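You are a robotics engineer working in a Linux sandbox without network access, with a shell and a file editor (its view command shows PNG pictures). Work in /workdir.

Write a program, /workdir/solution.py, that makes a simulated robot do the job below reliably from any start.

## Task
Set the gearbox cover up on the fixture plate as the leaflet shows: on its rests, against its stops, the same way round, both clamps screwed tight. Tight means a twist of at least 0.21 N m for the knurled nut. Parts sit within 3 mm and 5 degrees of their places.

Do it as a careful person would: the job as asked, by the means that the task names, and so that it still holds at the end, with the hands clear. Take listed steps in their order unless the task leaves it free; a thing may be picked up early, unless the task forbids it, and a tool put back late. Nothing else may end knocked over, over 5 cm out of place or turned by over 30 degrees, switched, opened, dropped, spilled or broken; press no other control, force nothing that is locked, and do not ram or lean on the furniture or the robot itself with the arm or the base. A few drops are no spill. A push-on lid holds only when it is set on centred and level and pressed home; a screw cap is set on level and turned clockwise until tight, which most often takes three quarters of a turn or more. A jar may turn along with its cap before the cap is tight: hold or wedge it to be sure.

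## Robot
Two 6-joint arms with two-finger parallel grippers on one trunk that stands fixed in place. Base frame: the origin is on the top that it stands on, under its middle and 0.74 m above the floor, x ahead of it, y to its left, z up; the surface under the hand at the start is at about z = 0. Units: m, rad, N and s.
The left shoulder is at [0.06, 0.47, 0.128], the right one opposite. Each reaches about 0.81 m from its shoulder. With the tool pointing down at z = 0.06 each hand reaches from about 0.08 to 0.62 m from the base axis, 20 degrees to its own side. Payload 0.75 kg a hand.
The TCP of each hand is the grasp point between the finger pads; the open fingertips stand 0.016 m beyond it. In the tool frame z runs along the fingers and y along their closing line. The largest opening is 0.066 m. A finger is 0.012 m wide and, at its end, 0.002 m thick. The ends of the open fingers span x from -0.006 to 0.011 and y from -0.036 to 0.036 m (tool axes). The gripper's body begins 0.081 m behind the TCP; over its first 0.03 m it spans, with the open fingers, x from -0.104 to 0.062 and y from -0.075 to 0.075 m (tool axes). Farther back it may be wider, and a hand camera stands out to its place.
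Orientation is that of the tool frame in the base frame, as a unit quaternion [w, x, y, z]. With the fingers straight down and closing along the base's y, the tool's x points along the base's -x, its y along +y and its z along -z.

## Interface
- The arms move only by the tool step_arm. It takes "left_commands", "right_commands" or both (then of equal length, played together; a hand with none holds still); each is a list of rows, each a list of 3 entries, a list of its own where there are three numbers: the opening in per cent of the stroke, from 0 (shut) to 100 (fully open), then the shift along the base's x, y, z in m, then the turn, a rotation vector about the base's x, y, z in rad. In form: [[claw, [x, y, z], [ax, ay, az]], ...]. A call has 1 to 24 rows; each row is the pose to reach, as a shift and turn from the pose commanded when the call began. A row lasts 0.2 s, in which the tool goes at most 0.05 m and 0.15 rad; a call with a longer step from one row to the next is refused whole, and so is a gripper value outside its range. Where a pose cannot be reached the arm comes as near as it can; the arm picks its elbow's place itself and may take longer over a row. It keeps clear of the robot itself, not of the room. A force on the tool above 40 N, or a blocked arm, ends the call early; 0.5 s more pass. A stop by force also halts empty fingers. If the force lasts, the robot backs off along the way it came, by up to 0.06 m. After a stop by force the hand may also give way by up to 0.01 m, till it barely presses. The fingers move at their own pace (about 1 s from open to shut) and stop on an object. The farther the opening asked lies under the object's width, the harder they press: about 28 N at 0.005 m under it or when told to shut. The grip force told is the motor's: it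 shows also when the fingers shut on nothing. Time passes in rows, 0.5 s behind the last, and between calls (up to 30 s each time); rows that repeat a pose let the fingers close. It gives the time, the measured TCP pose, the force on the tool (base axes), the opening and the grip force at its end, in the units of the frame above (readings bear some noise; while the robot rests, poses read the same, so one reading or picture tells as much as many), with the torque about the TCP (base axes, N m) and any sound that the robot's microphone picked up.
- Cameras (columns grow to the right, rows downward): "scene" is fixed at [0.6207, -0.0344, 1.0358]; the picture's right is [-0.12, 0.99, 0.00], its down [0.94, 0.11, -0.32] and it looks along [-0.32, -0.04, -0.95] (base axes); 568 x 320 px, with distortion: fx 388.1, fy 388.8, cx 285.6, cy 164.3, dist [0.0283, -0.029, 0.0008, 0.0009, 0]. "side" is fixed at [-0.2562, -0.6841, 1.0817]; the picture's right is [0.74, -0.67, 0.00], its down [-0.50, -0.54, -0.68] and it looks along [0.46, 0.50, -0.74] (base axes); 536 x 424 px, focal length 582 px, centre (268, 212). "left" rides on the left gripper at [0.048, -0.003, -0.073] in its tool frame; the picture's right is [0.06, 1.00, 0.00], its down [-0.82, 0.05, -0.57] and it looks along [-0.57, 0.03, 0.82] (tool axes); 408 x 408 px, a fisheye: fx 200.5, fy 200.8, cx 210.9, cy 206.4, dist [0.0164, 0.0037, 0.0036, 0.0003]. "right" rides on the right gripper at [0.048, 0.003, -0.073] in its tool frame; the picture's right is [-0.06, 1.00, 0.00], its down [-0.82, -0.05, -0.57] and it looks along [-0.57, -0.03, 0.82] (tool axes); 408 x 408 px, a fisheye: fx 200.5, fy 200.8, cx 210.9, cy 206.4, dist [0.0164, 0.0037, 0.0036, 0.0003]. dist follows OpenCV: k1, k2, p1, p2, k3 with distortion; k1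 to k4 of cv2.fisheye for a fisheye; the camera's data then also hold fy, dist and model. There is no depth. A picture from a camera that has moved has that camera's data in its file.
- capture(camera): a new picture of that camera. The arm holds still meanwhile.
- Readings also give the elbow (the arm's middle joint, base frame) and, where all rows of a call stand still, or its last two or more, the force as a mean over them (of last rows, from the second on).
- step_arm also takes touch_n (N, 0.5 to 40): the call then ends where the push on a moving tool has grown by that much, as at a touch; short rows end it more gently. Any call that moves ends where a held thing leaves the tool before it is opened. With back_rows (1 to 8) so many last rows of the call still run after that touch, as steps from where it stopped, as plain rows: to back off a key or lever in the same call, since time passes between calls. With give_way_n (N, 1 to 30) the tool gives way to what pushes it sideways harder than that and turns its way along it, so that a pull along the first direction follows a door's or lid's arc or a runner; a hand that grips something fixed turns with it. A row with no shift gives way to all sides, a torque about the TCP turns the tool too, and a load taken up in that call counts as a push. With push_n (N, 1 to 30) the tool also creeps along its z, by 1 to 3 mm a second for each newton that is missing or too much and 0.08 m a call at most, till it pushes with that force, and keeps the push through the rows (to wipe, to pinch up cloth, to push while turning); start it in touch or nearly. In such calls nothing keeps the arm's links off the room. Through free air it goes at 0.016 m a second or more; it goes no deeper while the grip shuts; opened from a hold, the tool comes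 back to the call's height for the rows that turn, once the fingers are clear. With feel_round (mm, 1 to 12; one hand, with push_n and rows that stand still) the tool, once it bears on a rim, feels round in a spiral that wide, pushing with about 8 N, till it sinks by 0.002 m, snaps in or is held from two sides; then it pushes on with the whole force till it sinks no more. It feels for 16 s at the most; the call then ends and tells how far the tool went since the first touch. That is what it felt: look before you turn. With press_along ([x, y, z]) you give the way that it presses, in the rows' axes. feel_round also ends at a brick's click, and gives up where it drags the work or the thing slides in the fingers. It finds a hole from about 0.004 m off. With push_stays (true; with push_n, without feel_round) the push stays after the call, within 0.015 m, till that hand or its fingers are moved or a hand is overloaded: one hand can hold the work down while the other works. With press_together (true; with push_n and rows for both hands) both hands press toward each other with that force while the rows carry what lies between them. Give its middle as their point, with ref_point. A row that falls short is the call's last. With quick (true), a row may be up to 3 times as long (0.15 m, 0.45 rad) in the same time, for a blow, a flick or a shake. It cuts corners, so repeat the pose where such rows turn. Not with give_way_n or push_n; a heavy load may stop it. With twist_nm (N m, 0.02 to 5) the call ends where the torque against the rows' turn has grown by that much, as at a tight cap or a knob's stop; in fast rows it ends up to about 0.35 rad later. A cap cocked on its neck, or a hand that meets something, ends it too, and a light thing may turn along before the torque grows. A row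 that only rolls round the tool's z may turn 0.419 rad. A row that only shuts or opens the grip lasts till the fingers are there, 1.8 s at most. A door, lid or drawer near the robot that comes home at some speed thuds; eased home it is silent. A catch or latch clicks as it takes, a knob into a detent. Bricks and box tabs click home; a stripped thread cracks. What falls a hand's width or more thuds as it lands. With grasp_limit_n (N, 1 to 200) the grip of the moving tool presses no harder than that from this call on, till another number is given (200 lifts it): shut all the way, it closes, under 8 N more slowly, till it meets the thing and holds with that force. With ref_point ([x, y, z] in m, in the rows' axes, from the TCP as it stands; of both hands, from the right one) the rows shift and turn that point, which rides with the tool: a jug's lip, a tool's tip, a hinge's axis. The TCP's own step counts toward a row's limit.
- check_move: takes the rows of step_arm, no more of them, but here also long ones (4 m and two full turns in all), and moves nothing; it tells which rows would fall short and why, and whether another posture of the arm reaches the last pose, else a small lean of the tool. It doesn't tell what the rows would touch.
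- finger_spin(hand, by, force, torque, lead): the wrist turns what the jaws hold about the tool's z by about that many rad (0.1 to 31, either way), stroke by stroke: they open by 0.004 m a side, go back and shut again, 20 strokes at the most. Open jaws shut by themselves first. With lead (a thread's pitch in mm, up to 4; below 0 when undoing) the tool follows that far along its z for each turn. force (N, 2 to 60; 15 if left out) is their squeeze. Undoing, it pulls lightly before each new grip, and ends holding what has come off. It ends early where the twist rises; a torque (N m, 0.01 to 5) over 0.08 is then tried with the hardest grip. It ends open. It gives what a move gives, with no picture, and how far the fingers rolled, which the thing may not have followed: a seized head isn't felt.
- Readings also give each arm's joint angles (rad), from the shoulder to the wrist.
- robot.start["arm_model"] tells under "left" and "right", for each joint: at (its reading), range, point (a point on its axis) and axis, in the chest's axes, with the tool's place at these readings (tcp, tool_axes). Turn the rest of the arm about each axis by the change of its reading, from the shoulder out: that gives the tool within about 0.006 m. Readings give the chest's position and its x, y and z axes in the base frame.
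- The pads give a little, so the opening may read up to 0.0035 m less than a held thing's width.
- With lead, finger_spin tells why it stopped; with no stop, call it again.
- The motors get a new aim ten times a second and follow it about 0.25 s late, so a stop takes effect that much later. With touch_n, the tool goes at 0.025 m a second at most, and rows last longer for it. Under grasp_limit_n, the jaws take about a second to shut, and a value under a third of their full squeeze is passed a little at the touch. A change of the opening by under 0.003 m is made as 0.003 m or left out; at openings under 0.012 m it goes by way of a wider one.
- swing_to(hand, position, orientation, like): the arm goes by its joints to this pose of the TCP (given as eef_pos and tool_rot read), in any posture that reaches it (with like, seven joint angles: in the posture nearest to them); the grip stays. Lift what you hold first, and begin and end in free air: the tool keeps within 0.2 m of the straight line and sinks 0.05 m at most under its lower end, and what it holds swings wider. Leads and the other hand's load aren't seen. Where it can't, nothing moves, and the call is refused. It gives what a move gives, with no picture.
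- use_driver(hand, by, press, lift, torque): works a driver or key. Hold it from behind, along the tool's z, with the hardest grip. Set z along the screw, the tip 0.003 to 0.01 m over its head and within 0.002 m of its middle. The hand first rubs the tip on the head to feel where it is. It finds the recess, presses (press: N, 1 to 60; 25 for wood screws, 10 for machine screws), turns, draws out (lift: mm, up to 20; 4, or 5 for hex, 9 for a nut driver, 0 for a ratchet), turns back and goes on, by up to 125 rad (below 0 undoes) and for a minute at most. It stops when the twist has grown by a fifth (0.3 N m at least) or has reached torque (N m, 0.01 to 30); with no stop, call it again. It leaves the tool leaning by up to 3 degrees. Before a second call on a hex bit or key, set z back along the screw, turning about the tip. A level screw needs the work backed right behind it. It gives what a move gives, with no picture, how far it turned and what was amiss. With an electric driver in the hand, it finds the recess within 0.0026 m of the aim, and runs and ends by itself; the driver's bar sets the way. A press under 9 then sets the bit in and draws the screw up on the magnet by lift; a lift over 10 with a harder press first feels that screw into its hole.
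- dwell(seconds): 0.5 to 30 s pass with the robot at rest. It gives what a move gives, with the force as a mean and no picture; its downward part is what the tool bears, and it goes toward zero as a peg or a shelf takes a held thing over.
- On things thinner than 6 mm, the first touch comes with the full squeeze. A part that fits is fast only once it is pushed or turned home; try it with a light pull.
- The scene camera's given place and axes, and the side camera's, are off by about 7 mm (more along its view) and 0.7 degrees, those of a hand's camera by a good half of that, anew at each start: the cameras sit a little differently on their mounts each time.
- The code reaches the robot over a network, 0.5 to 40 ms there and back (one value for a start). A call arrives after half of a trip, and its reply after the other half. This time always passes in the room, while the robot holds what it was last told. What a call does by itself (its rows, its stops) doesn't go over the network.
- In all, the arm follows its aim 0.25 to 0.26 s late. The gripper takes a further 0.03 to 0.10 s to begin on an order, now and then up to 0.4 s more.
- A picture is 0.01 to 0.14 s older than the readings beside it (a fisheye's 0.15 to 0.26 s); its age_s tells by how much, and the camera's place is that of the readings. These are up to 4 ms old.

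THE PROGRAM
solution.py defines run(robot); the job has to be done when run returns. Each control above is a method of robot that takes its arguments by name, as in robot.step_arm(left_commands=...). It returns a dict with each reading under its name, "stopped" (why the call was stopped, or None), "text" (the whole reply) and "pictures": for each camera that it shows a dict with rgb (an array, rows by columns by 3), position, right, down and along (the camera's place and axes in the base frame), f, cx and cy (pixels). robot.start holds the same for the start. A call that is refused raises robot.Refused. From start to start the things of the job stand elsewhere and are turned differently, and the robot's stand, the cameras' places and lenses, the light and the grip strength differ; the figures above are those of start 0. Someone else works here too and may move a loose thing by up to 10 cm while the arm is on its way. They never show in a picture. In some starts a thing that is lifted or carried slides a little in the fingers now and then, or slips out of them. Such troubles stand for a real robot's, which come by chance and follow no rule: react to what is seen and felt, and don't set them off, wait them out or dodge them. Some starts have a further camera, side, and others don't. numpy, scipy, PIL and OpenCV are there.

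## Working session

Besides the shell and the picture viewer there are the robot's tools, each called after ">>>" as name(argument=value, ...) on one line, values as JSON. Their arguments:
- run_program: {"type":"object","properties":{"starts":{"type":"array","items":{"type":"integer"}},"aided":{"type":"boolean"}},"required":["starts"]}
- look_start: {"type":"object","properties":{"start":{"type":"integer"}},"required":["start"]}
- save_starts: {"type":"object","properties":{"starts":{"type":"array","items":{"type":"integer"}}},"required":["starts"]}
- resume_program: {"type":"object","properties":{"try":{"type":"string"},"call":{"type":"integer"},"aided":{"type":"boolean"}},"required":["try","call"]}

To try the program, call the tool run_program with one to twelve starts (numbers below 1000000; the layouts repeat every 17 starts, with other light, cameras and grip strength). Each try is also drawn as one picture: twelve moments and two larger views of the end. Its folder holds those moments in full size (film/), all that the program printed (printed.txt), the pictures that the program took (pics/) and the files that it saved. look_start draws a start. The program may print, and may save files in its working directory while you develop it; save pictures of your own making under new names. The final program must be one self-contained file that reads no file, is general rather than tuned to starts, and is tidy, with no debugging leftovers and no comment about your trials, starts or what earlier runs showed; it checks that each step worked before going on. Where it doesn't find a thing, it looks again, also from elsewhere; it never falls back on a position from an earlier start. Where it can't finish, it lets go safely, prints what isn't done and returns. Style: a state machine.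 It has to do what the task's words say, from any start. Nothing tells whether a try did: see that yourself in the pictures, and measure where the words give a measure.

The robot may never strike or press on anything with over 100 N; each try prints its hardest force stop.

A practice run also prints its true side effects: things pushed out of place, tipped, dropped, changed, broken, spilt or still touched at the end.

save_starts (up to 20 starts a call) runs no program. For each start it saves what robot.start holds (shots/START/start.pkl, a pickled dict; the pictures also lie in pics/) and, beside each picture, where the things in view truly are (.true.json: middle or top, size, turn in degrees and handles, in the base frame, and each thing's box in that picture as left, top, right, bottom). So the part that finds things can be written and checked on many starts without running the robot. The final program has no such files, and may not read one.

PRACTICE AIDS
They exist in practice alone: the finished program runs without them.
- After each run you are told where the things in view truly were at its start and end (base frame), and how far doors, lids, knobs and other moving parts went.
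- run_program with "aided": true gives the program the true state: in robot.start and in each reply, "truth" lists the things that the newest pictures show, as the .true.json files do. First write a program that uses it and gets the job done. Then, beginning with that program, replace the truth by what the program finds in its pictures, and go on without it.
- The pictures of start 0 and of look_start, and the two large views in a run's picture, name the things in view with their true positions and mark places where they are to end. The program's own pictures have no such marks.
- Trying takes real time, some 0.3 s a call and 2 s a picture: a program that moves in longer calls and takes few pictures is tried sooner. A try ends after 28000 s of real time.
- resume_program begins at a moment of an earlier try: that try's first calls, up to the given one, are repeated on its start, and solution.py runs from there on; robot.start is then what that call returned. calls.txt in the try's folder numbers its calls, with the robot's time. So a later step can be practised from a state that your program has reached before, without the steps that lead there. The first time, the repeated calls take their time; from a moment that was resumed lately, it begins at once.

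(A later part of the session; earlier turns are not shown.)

```bash
cd /workdir; ls; wc -l src/*.py; cat mk.sh build.py; cat src/a_base.py src/b_arm.py
```

```text
__pycache__
build.py
dev
ed.py
mk.sh
pics
runs
sheet.py
shots
solution.py
src
start0
up.py
v
  183 src/a_base.py
  234 src/b_arm.py
  101 src/c_view.py
  136 src/d_plate.py
   78 src/e_parts.py
  167 src/f_match.py
  234 src/g_world.py
  183 src/h_plan.py
  428 src/i_job.py
 1744 total
#!/bin/bash
# mk.sh [python lines...] : dev build with options
cd /workdir; printf '%s\n' "$@" > dev/opt.py; python build.py dev/base.py dev/j.py dev/opt.py; python -m py_compile solution.py; rm -rf __pycache__/solution*
import sys,glob
# build.py [extra files...] : solution.py = src/*.py + extras ; also dev/sol.py (importable)
core=''.join(open(f).read() for f in sorted(glob.glob('/workdir/src/*.py')))
open('/workdir/dev/sol.py','w').write(core)
if len(sys.argv)>1 and sys.argv[1]=='-': sys.exit()
open('/workdir/solution.py','w').write(core+''.join('\n\n'+open(f).read() for f in sys.argv[1:]))
"""Set the gearbox cover up on the fixture plate: rests, stops, cover, clamps, nuts.

The program is a state machine (class Job). It first calibrates both arms and their cameras on the
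plate's grid of holes. From then on it looks, chooses the first step of the leaflet that is still
open, fetches a part for it, fits the part and checks the result.

Lengths are in metres, angles in radians, and a pose is a 4 x 4 matrix in the base frame.
"""
import itertools
import math
from dataclasses import dataclass, field
from enum import Enum, auto
from functools import cache, cached_property

import cv2
import numpy as np
from scipy.optimize import least_squares
from scipy.spatial import cKDTree

# ----------------------------------------------------------------------------------------------
# Geometry
# ----------------------------------------------------------------------------------------------

MM = 0.001
DEG = math.pi / 180
EX, EY, EZ = np.eye(3)
inv = np.linalg.inv
norm = np.linalg.norm


def unit(vector):
    return vector / (norm(vector, axis=-1, keepdims=True) + 1e-12)


def shift(*offset):
    """The pose that shifts by a vector, or by x, y and z."""
    pose = np.eye(4)
    pose[:3, 3] = np.ravel(offset)
    return pose


def turn(vector):
    """The pose that turns about the origin by a rotation vector."""
    pose = np.eye(4)
    pose[:3, :3] = cv2.Rodrigues(np.array(vector, float))[0]
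    return pose


def turn_vector(pose):
    return cv2.Rodrigues(pose[:3, :3])[0].ravel()


def twist(vector):
    """The pose for six numbers: a shift and a rotation vector."""
    return shift(vector[:3]) @ turn(vector[3:])


def untwist(pose):
    return np.r_[pose[:3, 3], turn_vector(pose)]


def difference(start, end):
    """The shift and the turn, along the base's axes, that lead from one pose to another."""
    return np.r_[end[:3, 3] - start[:3, 3], turn_vector(end @ inv(start))]


def displaced(pose, change):
    """The inverse of difference."""
    return shift(pose[:3, 3] + change[:3]) @ turn(change[3:]) @ shift(-pose[:3, 3]) @ pose


def carried(pose, points):
    """Points given in a pose's own frame, in the frame that the pose is given in."""
    return np.asarray(points) @ pose[:3, :3].T + pose[:3, 3]


def axes_pose(x, y, z, position):
    left, _, right = np.linalg.svd(np.column_stack([x, y, z]))
    pose = shift(position)
    pose[:3, :3] = left @ right
    return pose


def along_axis(axis, position):
    """A pose with the given z axis, for round things."""
    axis = unit(np.asarray(axis, float))
    side = unit(np.cross(EZ, axis)) if abs(axis[2]) < 0.95 else unit(np.cross(axis, EX))
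    return axes_pose(np.cross(side, axis), side, axis, position)


def angle_between(first, second):
    return math.acos(np.clip(unit(first) @ unit(second), -1, 1))


def heading(pose):
    return math.atan2(pose[1, 0], pose[0, 0])


def levelled(pose, height):
    return shift(pose[0, 3], pose[1, 3], height) @ turn(EZ * heading(pose))


def gauss_newton(residual, size, rounds=3):
    """The small vector that minimises a nearly linear residual."""
    vector = np.zeros(size)
    for _ in range(rounds):
        value = residual(vector)
        slope = np.column_stack([(residual(vector + 3e-5 * e) - value) / 3e-5 for e in np.eye(size)])
        vector = vector - np.linalg.solve(slope.T @ slope + 1e-6 * np.eye(size), slope.T @ value)
    return vector


@dataclass
class Solid:
    """A box, or a cylinder along its z, given by its middle and its half sizes."""
    pose: np.ndarray
    half: np.ndarray
    round: bool = False

    def placed(self, pose):
        return Solid(pose @ self.pose, self.half, self.round)

    def distance(self, points):
        """Signed distance of points from the surface."""
        local = np.abs((points - self.pose[:3, 3]) @ self.pose[:3, :3])
        if self.round:
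            over = np.stack([np.hypot(local[..., 0], local[..., 1]), local[..., 2]], -1) - self.half[1:]
        else:
            over = local - self.half
        return norm(np.maximum(over, 0), axis=-1) + np.minimum(over.max(-1), 0)

    def edges(self, eye, spacing):
        """Points on the edges and outlines that face an eye, and the edges' directions there."""
        eye, half, lines, points, tangents = carried(inv(self.pose), eye), self.half, [], [], []
        if self.round:
            around = np.linspace(0, 2 * math.pi, max(10, round(2 * math.pi * half[0] / spacing)), endpoint=False)
            radial = np.column_stack([np.cos(around), np.sin(around), 0 * around])
            for end in (1, -1) if half[2] else (1,):
                shown = radial[(radial @ eye > half[0]) | (end * eye[2] > half[2]) | (half[2] == 0)]
                points.append(shown * half[0] + end * half[2] * EZ)
                tangents.append(shown[:, [1, 0, 2]] * [-1, 1, 0])
            if norm(eye[:2]) > half[0]:
                bearings = math.atan2(eye[1], eye[0]) + math.acos(half[0] / norm(eye[:2])) * np.array([1, -1])
                lines = [(2, half[0] * np.array([math.cos(b), math.sin(b), 0])) for b in bearings]
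        else:
            for axis, signs in itertools.product(range(3), itertools.product((1, -1), repeat=2)):
                corner = np.insert(signs, axis, 0)
                if (corner * eye > half).any():
                    lines.append((axis, corner * half))
        for axis, middle in lines:
            steps = np.linspace(-1, 1, round(2 * half[axis] / spacing) + 2)[1:-1, None]
            points.append(middle + steps * half[axis] * np.eye(3)[axis])
            tangents.append(np.ones_like(steps) * np.eye(3)[axis])
        return carried(self.pose, np.vstack(points)), np.vstack(tangents) @ self.pose[:3, :3].T

    def skin(self, spacing):
        """Points all over the surface."""
        ticks = [np.linspace(-h, h, math.ceil(2 * h / spacing) + 1) for h in self.half]
        if self.round:
            around = np.linspace(0, 2 * math.pi, math.ceil(2 * math.pi * self.half[0] / spacing) + 4)
            points = [(self.half[0] * math.cos(a), self.half[0] * math.sin(a), z)
                      for a in around for z in ticks[2]]
        else:
            points = [p for p in itertools.product(*ticks) if np.isclose(np.abs(p), self.half).any()]
        return carried(self.pose, points)


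def box(x, y, z):
    """A box from its ranges in millimetres."""
    ranges = np.array([x, y, z]) * MM
    return Solid(shift(ranges.mean(1)), np.ptp(ranges, axis=1) / 2)


def cylinder(diameter, z, at=(0, 0)):
    """An upright cylinder from its diameter, its range of z and its place, in millimetres."""
    half = np.array([diameter, diameter, z[1] - z[0]]) * MM / 2
    return Solid(shift(np.array([*at, np.mean(z)]) * MM), half, True)


class Setback(Exception):
    """A step did not work out; the job recovers and tries again."""


# ----------------------------------------------------------------------------------------------
# Arms
# ----------------------------------------------------------------------------------------------

SHOULDER = np.array([0.06, 0.47, 0.1282])
ELBOW_OFFSET, LINK, HAND_LENGTH = 0.05955, 0.3, 0.1998
JOINT_LOW = np.array([-3.0, -1.7, 0.45, -3.0, 0.25, -3.0])
JOINT_HIGH = np.array([3.0, 1.17, 3.0, 3.0, 2.14, 3.0])
LEVER = np.array([0.5, 0.5, 0.35, 0.2, 0.2, 0.05])  # about how far a joint moves the fingers per radian
STROKE = 0.066
# Typical errors of the joint readings, of the place of an arm's foot, and of its camera's mount.
BUILD_ERRORS = np.r_[np.array([0.5, 0.5, 0.5, 3, 3, 3]) * DEG,
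                     np.array([7, 7, 2]) * MM, [0.5 * DEG] * 3, np.array([4, 4, 6]) * MM, [0.5 * DEG] * 3]

# Sections of a finger in the tool frame, in millimetres: z, lowest x, highest x, thickness.
FINGER = np.array([[16.5, -2.5, 7, 2], [0, -7.5, 11, 7], [-40, -20, 22, 20], [-57, -25, 27, 29],
                   [-81, -25, 27, 29]]) * MM
HAND_BODY = [box((-30, 32), (-75, 75), (-111, -81)), box((-104, -30), (-23, 23), (-135, -88)),
             box((32, 62), (-16, 16), (-105, -73)), cylinder(90, (-240, -111))]
BODY_POINTS = np.vstack([solid.skin(12 * MM) for solid in HAND_BODY])


def within_limits(joints):
    return bool((joints > JOINT_LOW).all() and (joints < JOINT_HIGH).all())


def finger_sections(opening, side, depths):
    """The four corners of one finger (side is 1 or -1) at each of some values of the tool's z."""
    low, high, thick = (np.interp(-depths, -FINGER[:, 0], FINGER[:, k]) for k in (1, 2, 3))
    corners = [(x, side * (opening / 2 + y), depths) for x in (low, high) for y in (0 * thick, thick)]
    return np.array(corners).transpose(2, 0, 1)


@cache
def finger_points(opening):
    depths = np.r_[16.5:-20:-4, -20:-82:-8] * MM
    corners = np.vstack([finger_sections(opening, side, depths) for side in (1, -1)])
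    return np.vstack([corners, (corners + corners[:, [2, 3, 0, 1]]) / 2,
                      (corners + corners[:, [1, 0, 3, 2]]) / 2]).reshape(-1, 3)


def quaternion_pose(quaternion, position):
    w, vector = quaternion[0], np.array(quaternion[1:])
    return shift(position) @ turn(unit(vector) * 2 * math.atan2(norm(vector), w))


def pose_quaternion(pose):
    vector = turn_vector(pose)
    return [math.cos(norm(vector) / 2), *(unit(vector) * math.sin(norm(vector) / 2)).tolist()]


class Link:
    """The connection to the robot, with the latest readings of both arms."""

    def __init__(self, robot):
        self.robot = robot
        self.readings = robot.start

    def call(self, control, **arguments):
        try:
            self.readings = getattr(self.robot, control)(**arguments)
        except self.robot.Refused as refusal:
            raise Setback(f"{control} was refused: {refusal}") from refusal
        return self.readings


class Arm:
    """One arm. Its poses are true ones: the readings are corrected by the calibration, which gives
    an offset for each joint, the true place of the arm's foot, and the camera's mount.

    Friction makes each joint trail its aim by an amount that depends on the way it turns. The arm
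    keeps learning these amounts and lets the aims lead by them.
    """

    def __init__(self, link, name):
        self.link, self.name = link, name
        self.side = 1 if name == "left" else -1
        self.shoulder = SHOULDER * [1, self.side, 1]
        self.nominal_mount = inv(self.read_pose()) @ picture_pose(link.robot.start["pictures"][name])
        self.adjust(np.zeros(len(BUILD_ERRORS)))
        self.lead = np.array([[3.5, -4, 3, 6, 6, 6], [-3.5, -35, -11, -6, -6, -6]]) * 1e-3
        self.cast = np.zeros(2, np.float32)   # the tint that the camera gives to grey things
        self.aim = None
        self.opening = STROKE

    # Kinematics

    def adjust(self, calibration):
        """Take a calibration, given in multiples of the typical errors."""
        errors = calibration * BUILD_ERRORS
        self.offset = errors[:6]
        self.foot = shift(self.shoulder) @ twist(errors[6:12]) @ shift(-self.shoulder)
        self.mount = self.nominal_mount @ twist(errors[12:])

    def nominal_pose(self, joints):
        swivel = turn(EZ * joints[0])
        forearm = swivel @ turn(EY * (joints[1] + joints[2]))
        elbow = carried(swivel @ turn(EY * joints[1]), [ELBOW_OFFSET, 0, LINK])
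        wrist = turn(EZ * joints[3]) @ turn(EY * joints[4]) @ turn(EZ * joints[5])
        return shift(self.shoulder + elbow) @ forearm @ shift(EZ * LINK) @ wrist @ shift(EZ * HAND_LENGTH)

    def nominal_joints(self, pose):
        x, y, z = pose[:3, 3] - pose[:3, 2] * HAND_LENGTH - self.shoulder
        upper, slant = math.hypot(ELBOW_OFFSET, LINK), math.atan2(ELBOW_OFFSET, LINK)
        bend = math.acos(min(1.0, (x * x + y * y + z * z - upper ** 2 - LINK ** 2) / (2 * upper * LINK)))
        swivel = math.atan2(y, x)
        lean = (math.atan2(math.hypot(x, y), z) - slant
                - math.atan2(LINK * math.sin(bend), upper + LINK * math.cos(bend)))
        wrist = (turn(EZ * swivel) @ turn(EY * (lean + bend + slant))).T @ pose
        return np.array([swivel, lean, bend + slant, math.atan2(wrist[1, 2], wrist[0, 2]),
                         math.acos(np.clip(wrist[2, 2], -1, 1)), math.atan2(wrist[2, 1], -wrist[2, 0])])

    def forward(self, joints):
        return self.foot @ self.nominal_pose(joints + self.offset)

    def inverse(self, pose):
        return self.nominal_joints(inv(self.foot) @ pose) - self.offset

    def strain(self, pose):
        """0 for an easy posture, 1 or more near the limits, infinite out of reach."""
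        joints = self.inverse(pose)
        if not within_limits(joints):
            return math.inf
        near = [(1.15 - joints[2]) / 0.45, (abs(joints[3]) - 1.8) / 0.9, (abs(joints[5]) - 2.4) / 0.4,
                (0.9 - joints[4]) / 0.5, (joints[4] - 1.9) / 0.2, (joints[1] - 0.95) / 0.2]
        return float((np.maximum(near, 0) ** 2).sum())

    def line(self, start, end, spacing=20 * MM):
        """Joint values along a straight way, or None where the arm cannot follow it."""
        change = difference(start, end)
        count = max(1, math.ceil(max(norm(change[:3]), norm(change[3:]) * 0.25) / spacing))
        path = np.array([self.inverse(displaced(start, change * k / count)) for k in range(count + 1)])
        smooth = np.abs(np.diff(path, axis=0)).max() < 0.6
        return list(path[1:]) if smooth and all(map(within_limits, path[1:])) else None

    # Readings

    def reading(self, name):
        return self.link.readings[f"{self.name}_{name}"]

    def read_pose(self):
        return quaternion_pose(self.reading("tool_rot"), self.reading("eef_pos"))

    @property
    def joints(self):
        return self.nominal_joints(self.read_pose())

    @property
    def pose(self):
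        return self.forward(self.joints)

    @property
    def width(self):
        return self.reading("width")

    def look(self):
        picture = self.link.robot.capture(camera=self.name)["pictures"][self.name]
        return View(picture, self)

    # Motion

    def play(self, aims, **options):
        """Run through commanded poses, in as many rows and calls as that takes. Tells of a stop."""
        poses, last = [], self.aim
        for aim in aims:
            change = difference(last, aim)
            count = max(1, math.ceil(max(norm(change[:3]) / 0.045, norm(change[3:]) / 0.14)))
            poses += [displaced(last, change * (k + 1) / count) for k in range(count)]
            last = aim
        claw = float(np.clip(100 * self.opening / STROKE, 0, 100))
        while poses:
            changes = [difference(self.aim, pose) for pose in poses[:24]]
            count = next((k for k, change in enumerate(changes) if norm(change[3:]) > 2.5), len(changes))
            rows = [[claw, change[:3].tolist(), change[3:].tolist()] for change in changes[:count]]
            stopped = self.link.call("step_arm", **{f"{self.name}_commands": rows}, **options)["stopped"]
            if stopped:
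                self.aim = self.read_pose()
                return stopped
            self.aim, poses = poses[count - 1], poses[count:]
        return None

    def follow(self, path, learn=True, **options):
        """Go through joint values, with the aims leading against friction. Tells of a stop."""
        at, aim = self.joints, self.nominal_joints(self.aim)
        way, aims = np.zeros(6), []
        for joints in path:
            moves = np.abs(joints - at) * LEVER > 0.25 * MM
            way = np.where(moves, np.sign(joints - at), way)
            at = np.where(moves, joints, at)
            aim = np.where(moves, at + np.where(way > 0, *self.lead), aim)
            aims.append(self.nominal_pose(aim))
        stopped = self.play(aims + aims[-1:], **options)
        if learn and not stopped:
            found = aim - self.joints
            for row, sign in enumerate((1, -1)):
                change = np.clip(found - self.lead[row], -0.008, 0.008)
                self.lead[row] += 0.6 * change * (way == sign)
        return stopped

    def go(self, path, **options):
        if path is None:
            raise Setback(f"the {self.name} arm cannot follow a planned way")
        stopped = self.follow(path, **options)
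        if stopped:
            raise Setback(f"the {self.name} arm was stopped: {stopped}")

    def move(self, pose, spacing=20 * MM, **options):
        self.go(self.line(self.pose, pose, spacing), **options)

    def settle(self, pose, tolerance=0.5 * MM, spacing=10 * MM):
        """Move to a pose in free air, and correct till the fingers are there."""
        for _ in range(5):
            self.move(pose, spacing)
            miss = difference(self.pose, pose)
            if norm(miss[:3] * [1, 1, 0.6]) < tolerance:
                break
        return miss

    def grip(self, opening, **options):
        """Set the fingers' opening and wait till they are there."""
        self.opening = opening
        return self.play([self.aim] * 3, **options)

    def relax(self):
        """Stop pressing on whatever the hand touches."""
        return self.play([self.nominal_pose(self.joints + self.lead.mean(0))] * 2)

    def anchor(self):
        """In free air: make the commanded pose a known one."""
        self.aim = self.nominal_pose(self.joints + self.lead.mean(0))
        self.link.call("swing_to", hand=self.name, position=self.aim[:3, 3].tolist(),
                       orientation=pose_quaternion(self.aim))
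```

```bash
cd /workdir; cat src/i_job.py
```

```text
# ----------------------------------------------------------------------------------------------
# The job
# ----------------------------------------------------------------------------------------------

WORK_AREA = ((0.08, 0.72), (-0.6, 0.52))
SURVEY_POINTS = {"left": [(0.25, 0.3), (0.42, 0.33), (0.53, 0.22), (0.46, 0.08), (0.33, 0.17), (0.25, 0.05)],
                 "right": [(0.27, -0.28), (0.31, -0.45), (0.48, -0.42), (0.48, -0.22), (0.45, -0.05), (0.28, -0.12)]}
SURVEY_YAWS = np.array([-50, 60, 0, -20, 110, -100]) * DEG
REST_HEIGHT, CLAMP_HEIGHT = 16 * MM, 42 * MM
COVER_SEAT = np.array([-0.5, 0.5]) * MM     # the cover's middle on the plate when it touches the stops
COVER_CLEARANCE = np.array([3.0, -3.5]) * MM   # from there to where it is let down
THREAD_PITCH, NUT_TORQUE = 1.25, 0.35
IN_HAND = np.r_[2 * MM, 0.02 * MM, 0.6 * MM, 0.02 * DEG, 2 * DEG, 0.02 * DEG]   # freedom, in the tool's axes
NEARBY = np.r_[2 * MM, 2 * MM, 0.5 * MM, 1.5 * DEG, 1.5 * DEG, 1.5 * DEG]
MOST_SETBACKS = 30


class State(Enum):
    CALIBRATE = auto()
    SURVEY = auto()
    CHOOSE = auto()
    INSPECT = auto()
    PICK = auto()
    CARRY = auto()
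    HAND_OVER = auto()
    PUT = auto()
    TIGHTEN = auto()
    CHECK = auto()
    RECOVER = auto()
    FINISH = auto()
    DONE = auto()


@dataclass(eq=False)
class Site(Thing):
    """A place of the leaflet, and the part that is fitted there."""
    name: str = ""
    part: Thing = None


@dataclass
class Load:
    """A part in a hand."""
    arm: Arm
    kind: Kind
    grasp: Grasp
    failures: int = 0

    @property
    def held(self):
        return abs(self.arm.width - self.grasp.width + 1.5 * MM) < 3.5 * MM

    @property
    def part(self):
        return Thing(self.kind, self.arm.pose @ inv(self.grasp.pose))


def leaflet_sites(plate):
    """The sites in the order in which the leaflet fills them."""
    def at_holes(kind, names, height=0.0):
        return [Site(kind, plate @ shift(hole(name) + height * EZ), name=f"{kind.name} at {name}") for name in names]

    return (at_holes(REST, REST_HOLES) + at_holes(STOP, STOP_HOLES)
            + [Site(COVER, plate @ shift(*COVER_SEAT, REST_HEIGHT), name="cover")]
            + at_holes(CLAMP, STUD_HOLES) + at_holes(NUT, STUD_HOLES, CLAMP_HEIGHT))


def centred(part, tool):
    """A part as shutting fingers leave it: midway between them and square to them."""
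    local = inv(tool) @ part.pose @ shift(part.kind.middle)
    if part.kind.round:
        swing = np.cross(local[:3, 2], unit(local[:3, 2] * [1, 0, 1]))
    else:
        across = local[:3, np.argmax(np.abs(local[1, :3]))]
        swing = np.cross(across * np.sign(across[1]), EY)
    return tool @ displaced(local, np.r_[0, -local[1, 3] * (abs(local[1, 3]) < 6 * MM), 0, swing]) @ shift(-part.kind.middle)


class Job:
    """The state machine. Each state is the method of that name, which returns the next state."""

    def __init__(self, robot):
        self.link = Link(robot)
        self.arms = [Arm(self.link, "left"), Arm(self.link, "right")]
        self.world = World(self.arms)
        self.sites = []
        self.site = self.part = self.way = self.load = None
        self.surveys = self.setbacks = 0
        self.state = State.CALIBRATE

    def run(self):
        while self.state is not State.DONE:
            self.step()

    def step(self):
        try:
            self.state = getattr(self, self.state.name.lower())()
        except Setback as setback:
            print(f"{self.state.name}: {setback}")
            self.setbacks += 1
            if self.state is State.FINISH:
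                self.state = State.DONE
            else:
                self.state = State.RECOVER if self.setbacks < MOST_SETBACKS else State.FINISH

    # Moving and looking

    def tips(self, arm):
        """The points of an arm's fingers and of its load, in the tool frame."""
        if self.load is None or self.load.arm is not arm:
            return finger_points(arm.opening)
        load = self.load
        return np.vstack([finger_points(load.grasp.width), carried(inv(load.grasp.pose), load.kind.skin)])

    def travel(self, arm, goal):
        arm.go(route(arm, goal, self.world.obstacles(arm), self.tips(arm)))

    def park(self, arm):
        goal = shift(0.24, arm.side * 0.36, 0.2) @ lowered(-arm.side * 0.5)
        if norm(arm.pose[:3, 3] - goal[:3, 3]) > 0.03:
            self.travel(arm, goal)

    def take_turn(self, arm):
        """Get the other arm out of this one's way."""
        self.park(self.arms[self.arms[0] is arm])

    def vantages(self, arm, point, distance):
        """Tool poses for a look at a point, with the cost of each."""
        solids, found = self.world.obstacles(arm), []
        for yaw, pitch in itertools.product(np.arange(-180, 180, 20) * DEG, (0, -15 * DEG, 15 * DEG)):
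            pose = vantage(arm, lowered(yaw, pitch), point, distance)
            if arm.strain(pose) < 1.2 and hand_gap(solids, pose, finger_points(STROKE)) > 12 * MM:
                found.append((arm.strain(pose) + abs(pitch), pose))
        return found

    def look_round(self, arm, point, count):
        """Close views of a point from several sides."""
        arm.opening = STROKE
        for distance in (0.14, 0.17, 0.21, 0.26):
            found = self.vantages(arm, point, distance)
            if len(found) >= 4:
                break
        found.sort(key=lambda entry: entry[0] + 0.3 * norm(difference(arm.pose, entry[1])[3:]))
        chosen = spread(found, lambda one, other: min(1.4, norm(one[1][:3, 0] - other[1][:3, 0])) - one[0], count)
        views = []
        for _, pose in chosen:
            self.travel(arm, pose)
            views.append(arm.look())
        return views

    def measure_load(self):
        """Check that the load is still held, and find how it sits in the fingers now."""
        load = self.load
        if not load.held:
            raise Setback(f"the {load.kind.name} is no longer in the fingers")
        view, part = load.arm.look(), load.part
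        axes = view.tool[:3, :3]
        slides = grid((-8 * MM, 8.1 * MM), (-4 * MM, 12.1 * MM), MM).reshape(-1, 3)[:, [0, 2, 1]]
        lines = outlines(part, [view])
        if lines:
            scores = edge_scores(lines, slides @ axes.T) - 12 * norm(slides, axis=1)
            guess = Thing(load.kind, shift(axes @ slides[scores.argmax()]) @ part.pose)
            stayed, slid = (refined(start, [view], IN_HAND, axes) for start in (part, guess))
            seen = slid if slid.score > stayed.score + 0.05 else stayed
            if seen.score > 0.15:
                load.grasp = Grasp(inv(seen.pose) @ view.tool, load.grasp.width)

    def lift(self, arm, height):
        arm.move(shift(EZ * height) @ arm.pose, 6 * MM)

    def shut_on(self, arm, part, grasp, tool):
        """Bring open fingers round a part and shut them. Returns the load."""
        arm.settle(tool, 0.8 * MM, 6 * MM)
        arm.grip(0.0)
        load = Load(arm, part.kind, Grasp(inv(centred(part, arm.pose)) @ arm.pose, grasp.width))
        if not load.held:
            arm.grip(min(STROKE, max(arm.width, grasp.width) + 10 * MM))
            raise Setback(f"the fingers missed the {part.kind.name}")
        return load

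    # States

    def calibrate(self):
        world, sightings = self.world, []
        for arm in self.arms:
            arm.anchor()
            arm.adjust(np.zeros(len(BUILD_ERRORS)))
        world.plate = self.first_sight()
        for arm in self.arms[::-1]:
            self.take_turn(arm)
            tints = []
            for pose in calibration_poses(arm, world):
                self.travel(arm, pose)
                view = arm.look()
                seen = find_plate(view, world.plate)
                if seen:
                    sightings.append((arm, view, seen.pose))
                    tints.append(sample(view.tint, view.project(carried(seen.pose, seen.holes + 9 * MM * EX))))
            if len(tints) < 6:
                raise Setback(f"the {arm.name} camera saw the plate too seldom")
            arm.cast += np.median(np.vstack(tints), axis=0)
        world.plate, misfits = calibrate(self.arms, sightings, world.plate)
        if np.median(misfits) > 3:
            raise Setback("the views of the plate do not agree")
        self.sites = leaflet_sites(world.plate)
        return State.SURVEY

    def first_sight(self):
        """The plate's rough pose, from the first view that shows it."""
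        arm = self.arms[1]
        for point in (None, (0.33, -0.07), (0.3, -0.2), (0.4, -0.1), (0.28, 0.05)):
            found = self.vantages(arm, np.array([*point, PLATE_TOP]), 0.3) if point else []
            if found:
                self.take_turn(arm)
                self.travel(arm, min(found, key=lambda entry: entry[0] + abs(arm.inverse(entry[1])[5]))[1])
            seen = find_plate(arm.look())
            if seen:
                return levelled(seen.pose, PLATE_TOP)
        raise Setback("the plate was not found")

    def survey(self):
        views, swing = [], 2.4 * self.surveys
        for arm in sorted(self.arms, key=lambda arm: abs(arm.pose[1, 3])):
            self.take_turn(arm)
            arm.opening = STROKE
            for point, yaw in zip(SURVEY_POINTS[arm.name], SURVEY_YAWS):
                aside = min(self.surveys, 3) * 0.02 * np.array([math.cos(swing), math.sin(swing), 0])
                wanted = lowered(arm.side * yaw + swing)[:3, 0]
                found = self.vantages(arm, np.array([*point, 0]) + aside, 0.23 if self.world.board else 0.26)
                if found:
                    self.travel(arm, min(found, key=lambda entry: entry[0] + 2 * norm(entry[1][:3, 0] - wanted))[1])
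                    views.append(arm.look())
        self.surveys += 1
        if self.world.board is None:
            self.world.find_furniture(views)
        self.world.update(views, WORK_AREA)
        return State.CHOOSE

    def choose(self):
        """Choose the next site of the leaflet, and the part that gets there most easily."""
        self.site = next((site for site in self.sites if site.part is None), None)
        if self.site is None:
            return State.FINISH
        options = []
        for part in self.world.loose:
            if part.kind is self.site.kind:
                planner = Planner(self.world, part)
                way = planner.plan(planner.stances(part), self.site)
                options.append(((way.cost if way else 50) - 6 * self.world.credit(part) - 5 * part.confirmed,
                                part, way))
        if not options:
            raise Setback(f"no {self.site.kind.name} is in sight")
        _, self.part, self.way = min(options, key=lambda option: option[0])
        return State.PICK if self.part.confirmed and self.way else State.INSPECT

    def inspect(self):
        """Look at the chosen part and at its neighbours from close by."""
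        world, part = self.world, self.part
        nearest = min(self.arms, key=lambda arm: norm(arm.shoulder - part.middle))
        arm = self.way.take.arm if self.way else nearest
        self.take_turn(arm)
        views = self.look_round(arm, part.middle, 3)
        world.loose.remove(part)
        seen = world.identify(part.kind, part.middle, views, 10 * MM)
        if seen and seen.score > SURE_SCORE:
            world.loose.append(seen)
        else:
            world.refuted.append(part)
        world.update(views, [(value - 0.12, value + 0.12) for value in part.middle[:2]])
        near = [other for other in world.loose if other.kind is part.kind and other.overlaps(part)]
        if not near or near[0].score < SURE_SCORE:
            world.loose = [other for other in world.loose if other not in near]
            return State.CHOOSE
        self.part, planner = near[0], Planner(world, near[0])
        self.part.confirmed = True
        self.way = planner.plan(planner.stances(self.part), self.site)
        if self.way is None:
            raise Setback(f"no hand can take the {part.kind.name} as it lies")
        return State.PICK

    def pick(self):
        part, take = self.part, self.way.take
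        arm, solids = take.arm, self.world.obstacles()
        self.take_turn(arm)
        hovers = [shift(EZ * height * MM) @ take.tool for height in (30, 40, 50, 65, 80)]
        arm.opening = STROKE
        self.travel(arm, next((pose for pose in hovers if hand_gap(solids, pose, finger_points(STROKE)) > 8 * MM),
                              hovers[-1]))
        part.confirmed = False
        seen = refined(part, [arm.look()], NEARBY)
        if seen.score < 0.6 * SURE_SCORE or norm(seen.middle - part.middle) > 3 * MM:
            return State.INSPECT
        arm.opening = take.opening
        tool = shift(seen.middle - part.middle) @ take.tool if part.kind.round else seen.pose @ take.grasp.pose
        arm.grip(take.opening)
        arm.settle(shift(EZ * 22 * MM) @ tool, 1.2 * MM)
        self.load = self.shut_on(arm, seen, take.grasp, tool)
        self.world.loose.remove(part)
        self.lift(arm, 22 * MM)
        return State.CARRY

    def carry(self):
        """With a part in the hand: plan the rest of its way."""
        self.measure_load()
        load = self.load
        take = Stance(load.arm, load.grasp, load.arm.pose, 0.0, 0.0)
        self.way = Planner(self.world, load.part).plan([take], self.site, direct=load.failures < 2)
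        if self.way is None:
            raise Setback(f"there is no way for the {load.kind.name} in the hand")
        return State.PUT if self.way.put.arm is load.arm else State.HAND_OVER

    def hand_over(self):
        load, giver, taker, grasp = self.load, self.load.arm, self.way.put.arm, self.way.put.grasp
        here, there = Planner(self.world, load.part).meeting(giver, load.grasp, taker, grasp)
        taker.opening = STROKE
        self.travel(taker, there @ BACK_OFF)
        self.travel(giver, here)
        self.measure_load()
        relative = min((spin @ grasp.pose for spin in spins(load.kind, 1)),
                       key=lambda pose: norm(difference(load.part.pose @ pose, there)[3:]))
        taker.settle(load.part.pose @ relative @ shift(0, 0, -28 * MM), 1.2 * MM)
        seen = refined(load.part, [taker.look(), giver.look()], NEARBY)
        if not load.held:
            raise Setback(f"the {load.kind.name} is no longer in the fingers")
        taker.grip(grasp.width + 12 * MM)
        self.load = self.shut_on(taker, seen, grasp, seen.pose @ relative)
        giver.grip(load.grasp.width + 10 * MM)
        giver.move(giver.pose @ BACK_OFF, 8 * MM)
        self.park(giver)
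        return State.CARRY

    def put(self):
        load, target, put = self.load, self.way.target, self.way.put
        arm, fitting = load.arm, target is self.site
        self.take_turn(arm)
        entry = load.kind.entry if fitting or load.kind in (REST, STOP) else 0.0
        place = put.tool @ inv(put.grasp.pose)
        if fitting and load.kind is COVER:
            place = place @ shift(*COVER_CLEARANCE, 0)
        self.travel(arm, shift(EZ * (entry + 16 * MM)) @ place @ load.grasp.pose)
        self.measure_load()
        seat = place @ load.grasp.pose
        load.failures += 1
        arm.settle(shift(EZ * (entry + 3 * MM)) @ seat)
        if fitting and load.kind is NUT:
            self.lower(arm, seat, entry - 5 * MM)
            return State.TIGHTEN
        if entry:
            self.thread_in(arm, seat, entry)
        if abs(self.lower(arm, seat, -4 * MM)) > 3.5 * MM:
            raise Setback(f"the {load.kind.name} does not go down to its seat")
        if fitting and load.kind is COVER:
            self.push_home(arm, target.pose @ load.grasp.pose)
        self.part = Thing(load.kind, target.pose)
        self.let_go(put.opening)
        return State.CHECK

    def lower(self, arm, seat, height):
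        """Aim at a height over a seat; returns the height that the hand gets to."""
        stopped = arm.follow(arm.line(arm.pose, shift(EZ * height) @ seat, 2 * MM) or [], learn=False)
        if stopped or not self.load.held:
            raise Setback(f"putting the {self.load.kind.name} down was cut short: {stopped or 'it slipped'}")
        return arm.pose[2, 3] - seat[2, 3]

    def thread_in(self, arm, seat, entry):
        """Lower the load past its entry, trying places around where it bears on the rim."""
        for k in range(14):
            aside = 1.1 * MM * math.sqrt(k) * np.array([math.cos(2.4 * k), math.sin(2.4 * k), 0])
            if k:
                arm.settle(shift(aside + EZ * (entry + 3 * MM)) @ seat, 0.7 * MM)
            if self.lower(arm, shift(aside) @ seat, entry - 7 * MM) < entry - 3.5 * MM:
                return
        raise Setback(f"the {self.load.kind.name} does not find its way in")

    def push_home(self, arm, seat):
        """Slide the cover against the two long-side stops and then against the end stop."""
        beyond = -2.5 * MM * np.sign(COVER_CLEARANCE)
        for offset in ((COVER_CLEARANCE[0], beyond[1]), beyond):
            self.lower(arm, shift(self.world.plate[:3, :2] @ offset) @ seat, -1 * MM)

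    def let_go(self, opening):
        arm = self.load.arm
        arm.relax()
        arm.grip(opening)
        self.load = None
        self.world.loose.append(self.part)
        self.lift(arm, 30 * MM)

    def tighten(self):
        raise NotImplementedError

    def check(self):
        """See whether the part stands where it was put."""
        arm, target = self.way.put.arm, self.way.target
        arm.grip(STROKE if hand_gap(self.world.obstacles(), arm.pose, finger_points(STROKE)) > 4 * MM else arm.opening)
        seen = refined(self.part, [arm.look()], NEARBY * 2)
        if not self.in_place(seen, target):
            seen = refined(self.part, self.look_round(arm, target.middle, 2), NEARBY * 2)
            if not self.in_place(seen, target):
                raise Setback(f"the {seen.kind.name} is not where it was put")
        self.world.loose.remove(self.part)
        if target is self.site:
            self.site.part = seen
            self.world.fitted.append(seen)
        else:
            seen.confirmed = True
            self.world.loose.append(seen)
        return State.CHOOSE

    @staticmethod
    def in_place(seen, target):
        turned = seen.tilt if seen.kind.round else norm(difference(seen.pose, target.pose)[3:])
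        return seen.score > SURE_SCORE and norm(seen.middle - target.middle) < 2.5 * MM and turned < 4 * DEG

    def recover(self):
        raise NotImplementedError

    def finish(self):
        for arm in self.arms:
            self.park(arm)
        for site in self.sites:
            if site.part is None:
                print(f"Not done: {site.name}")
        return State.DONE


def run(robot):
    Job(robot).run()
```

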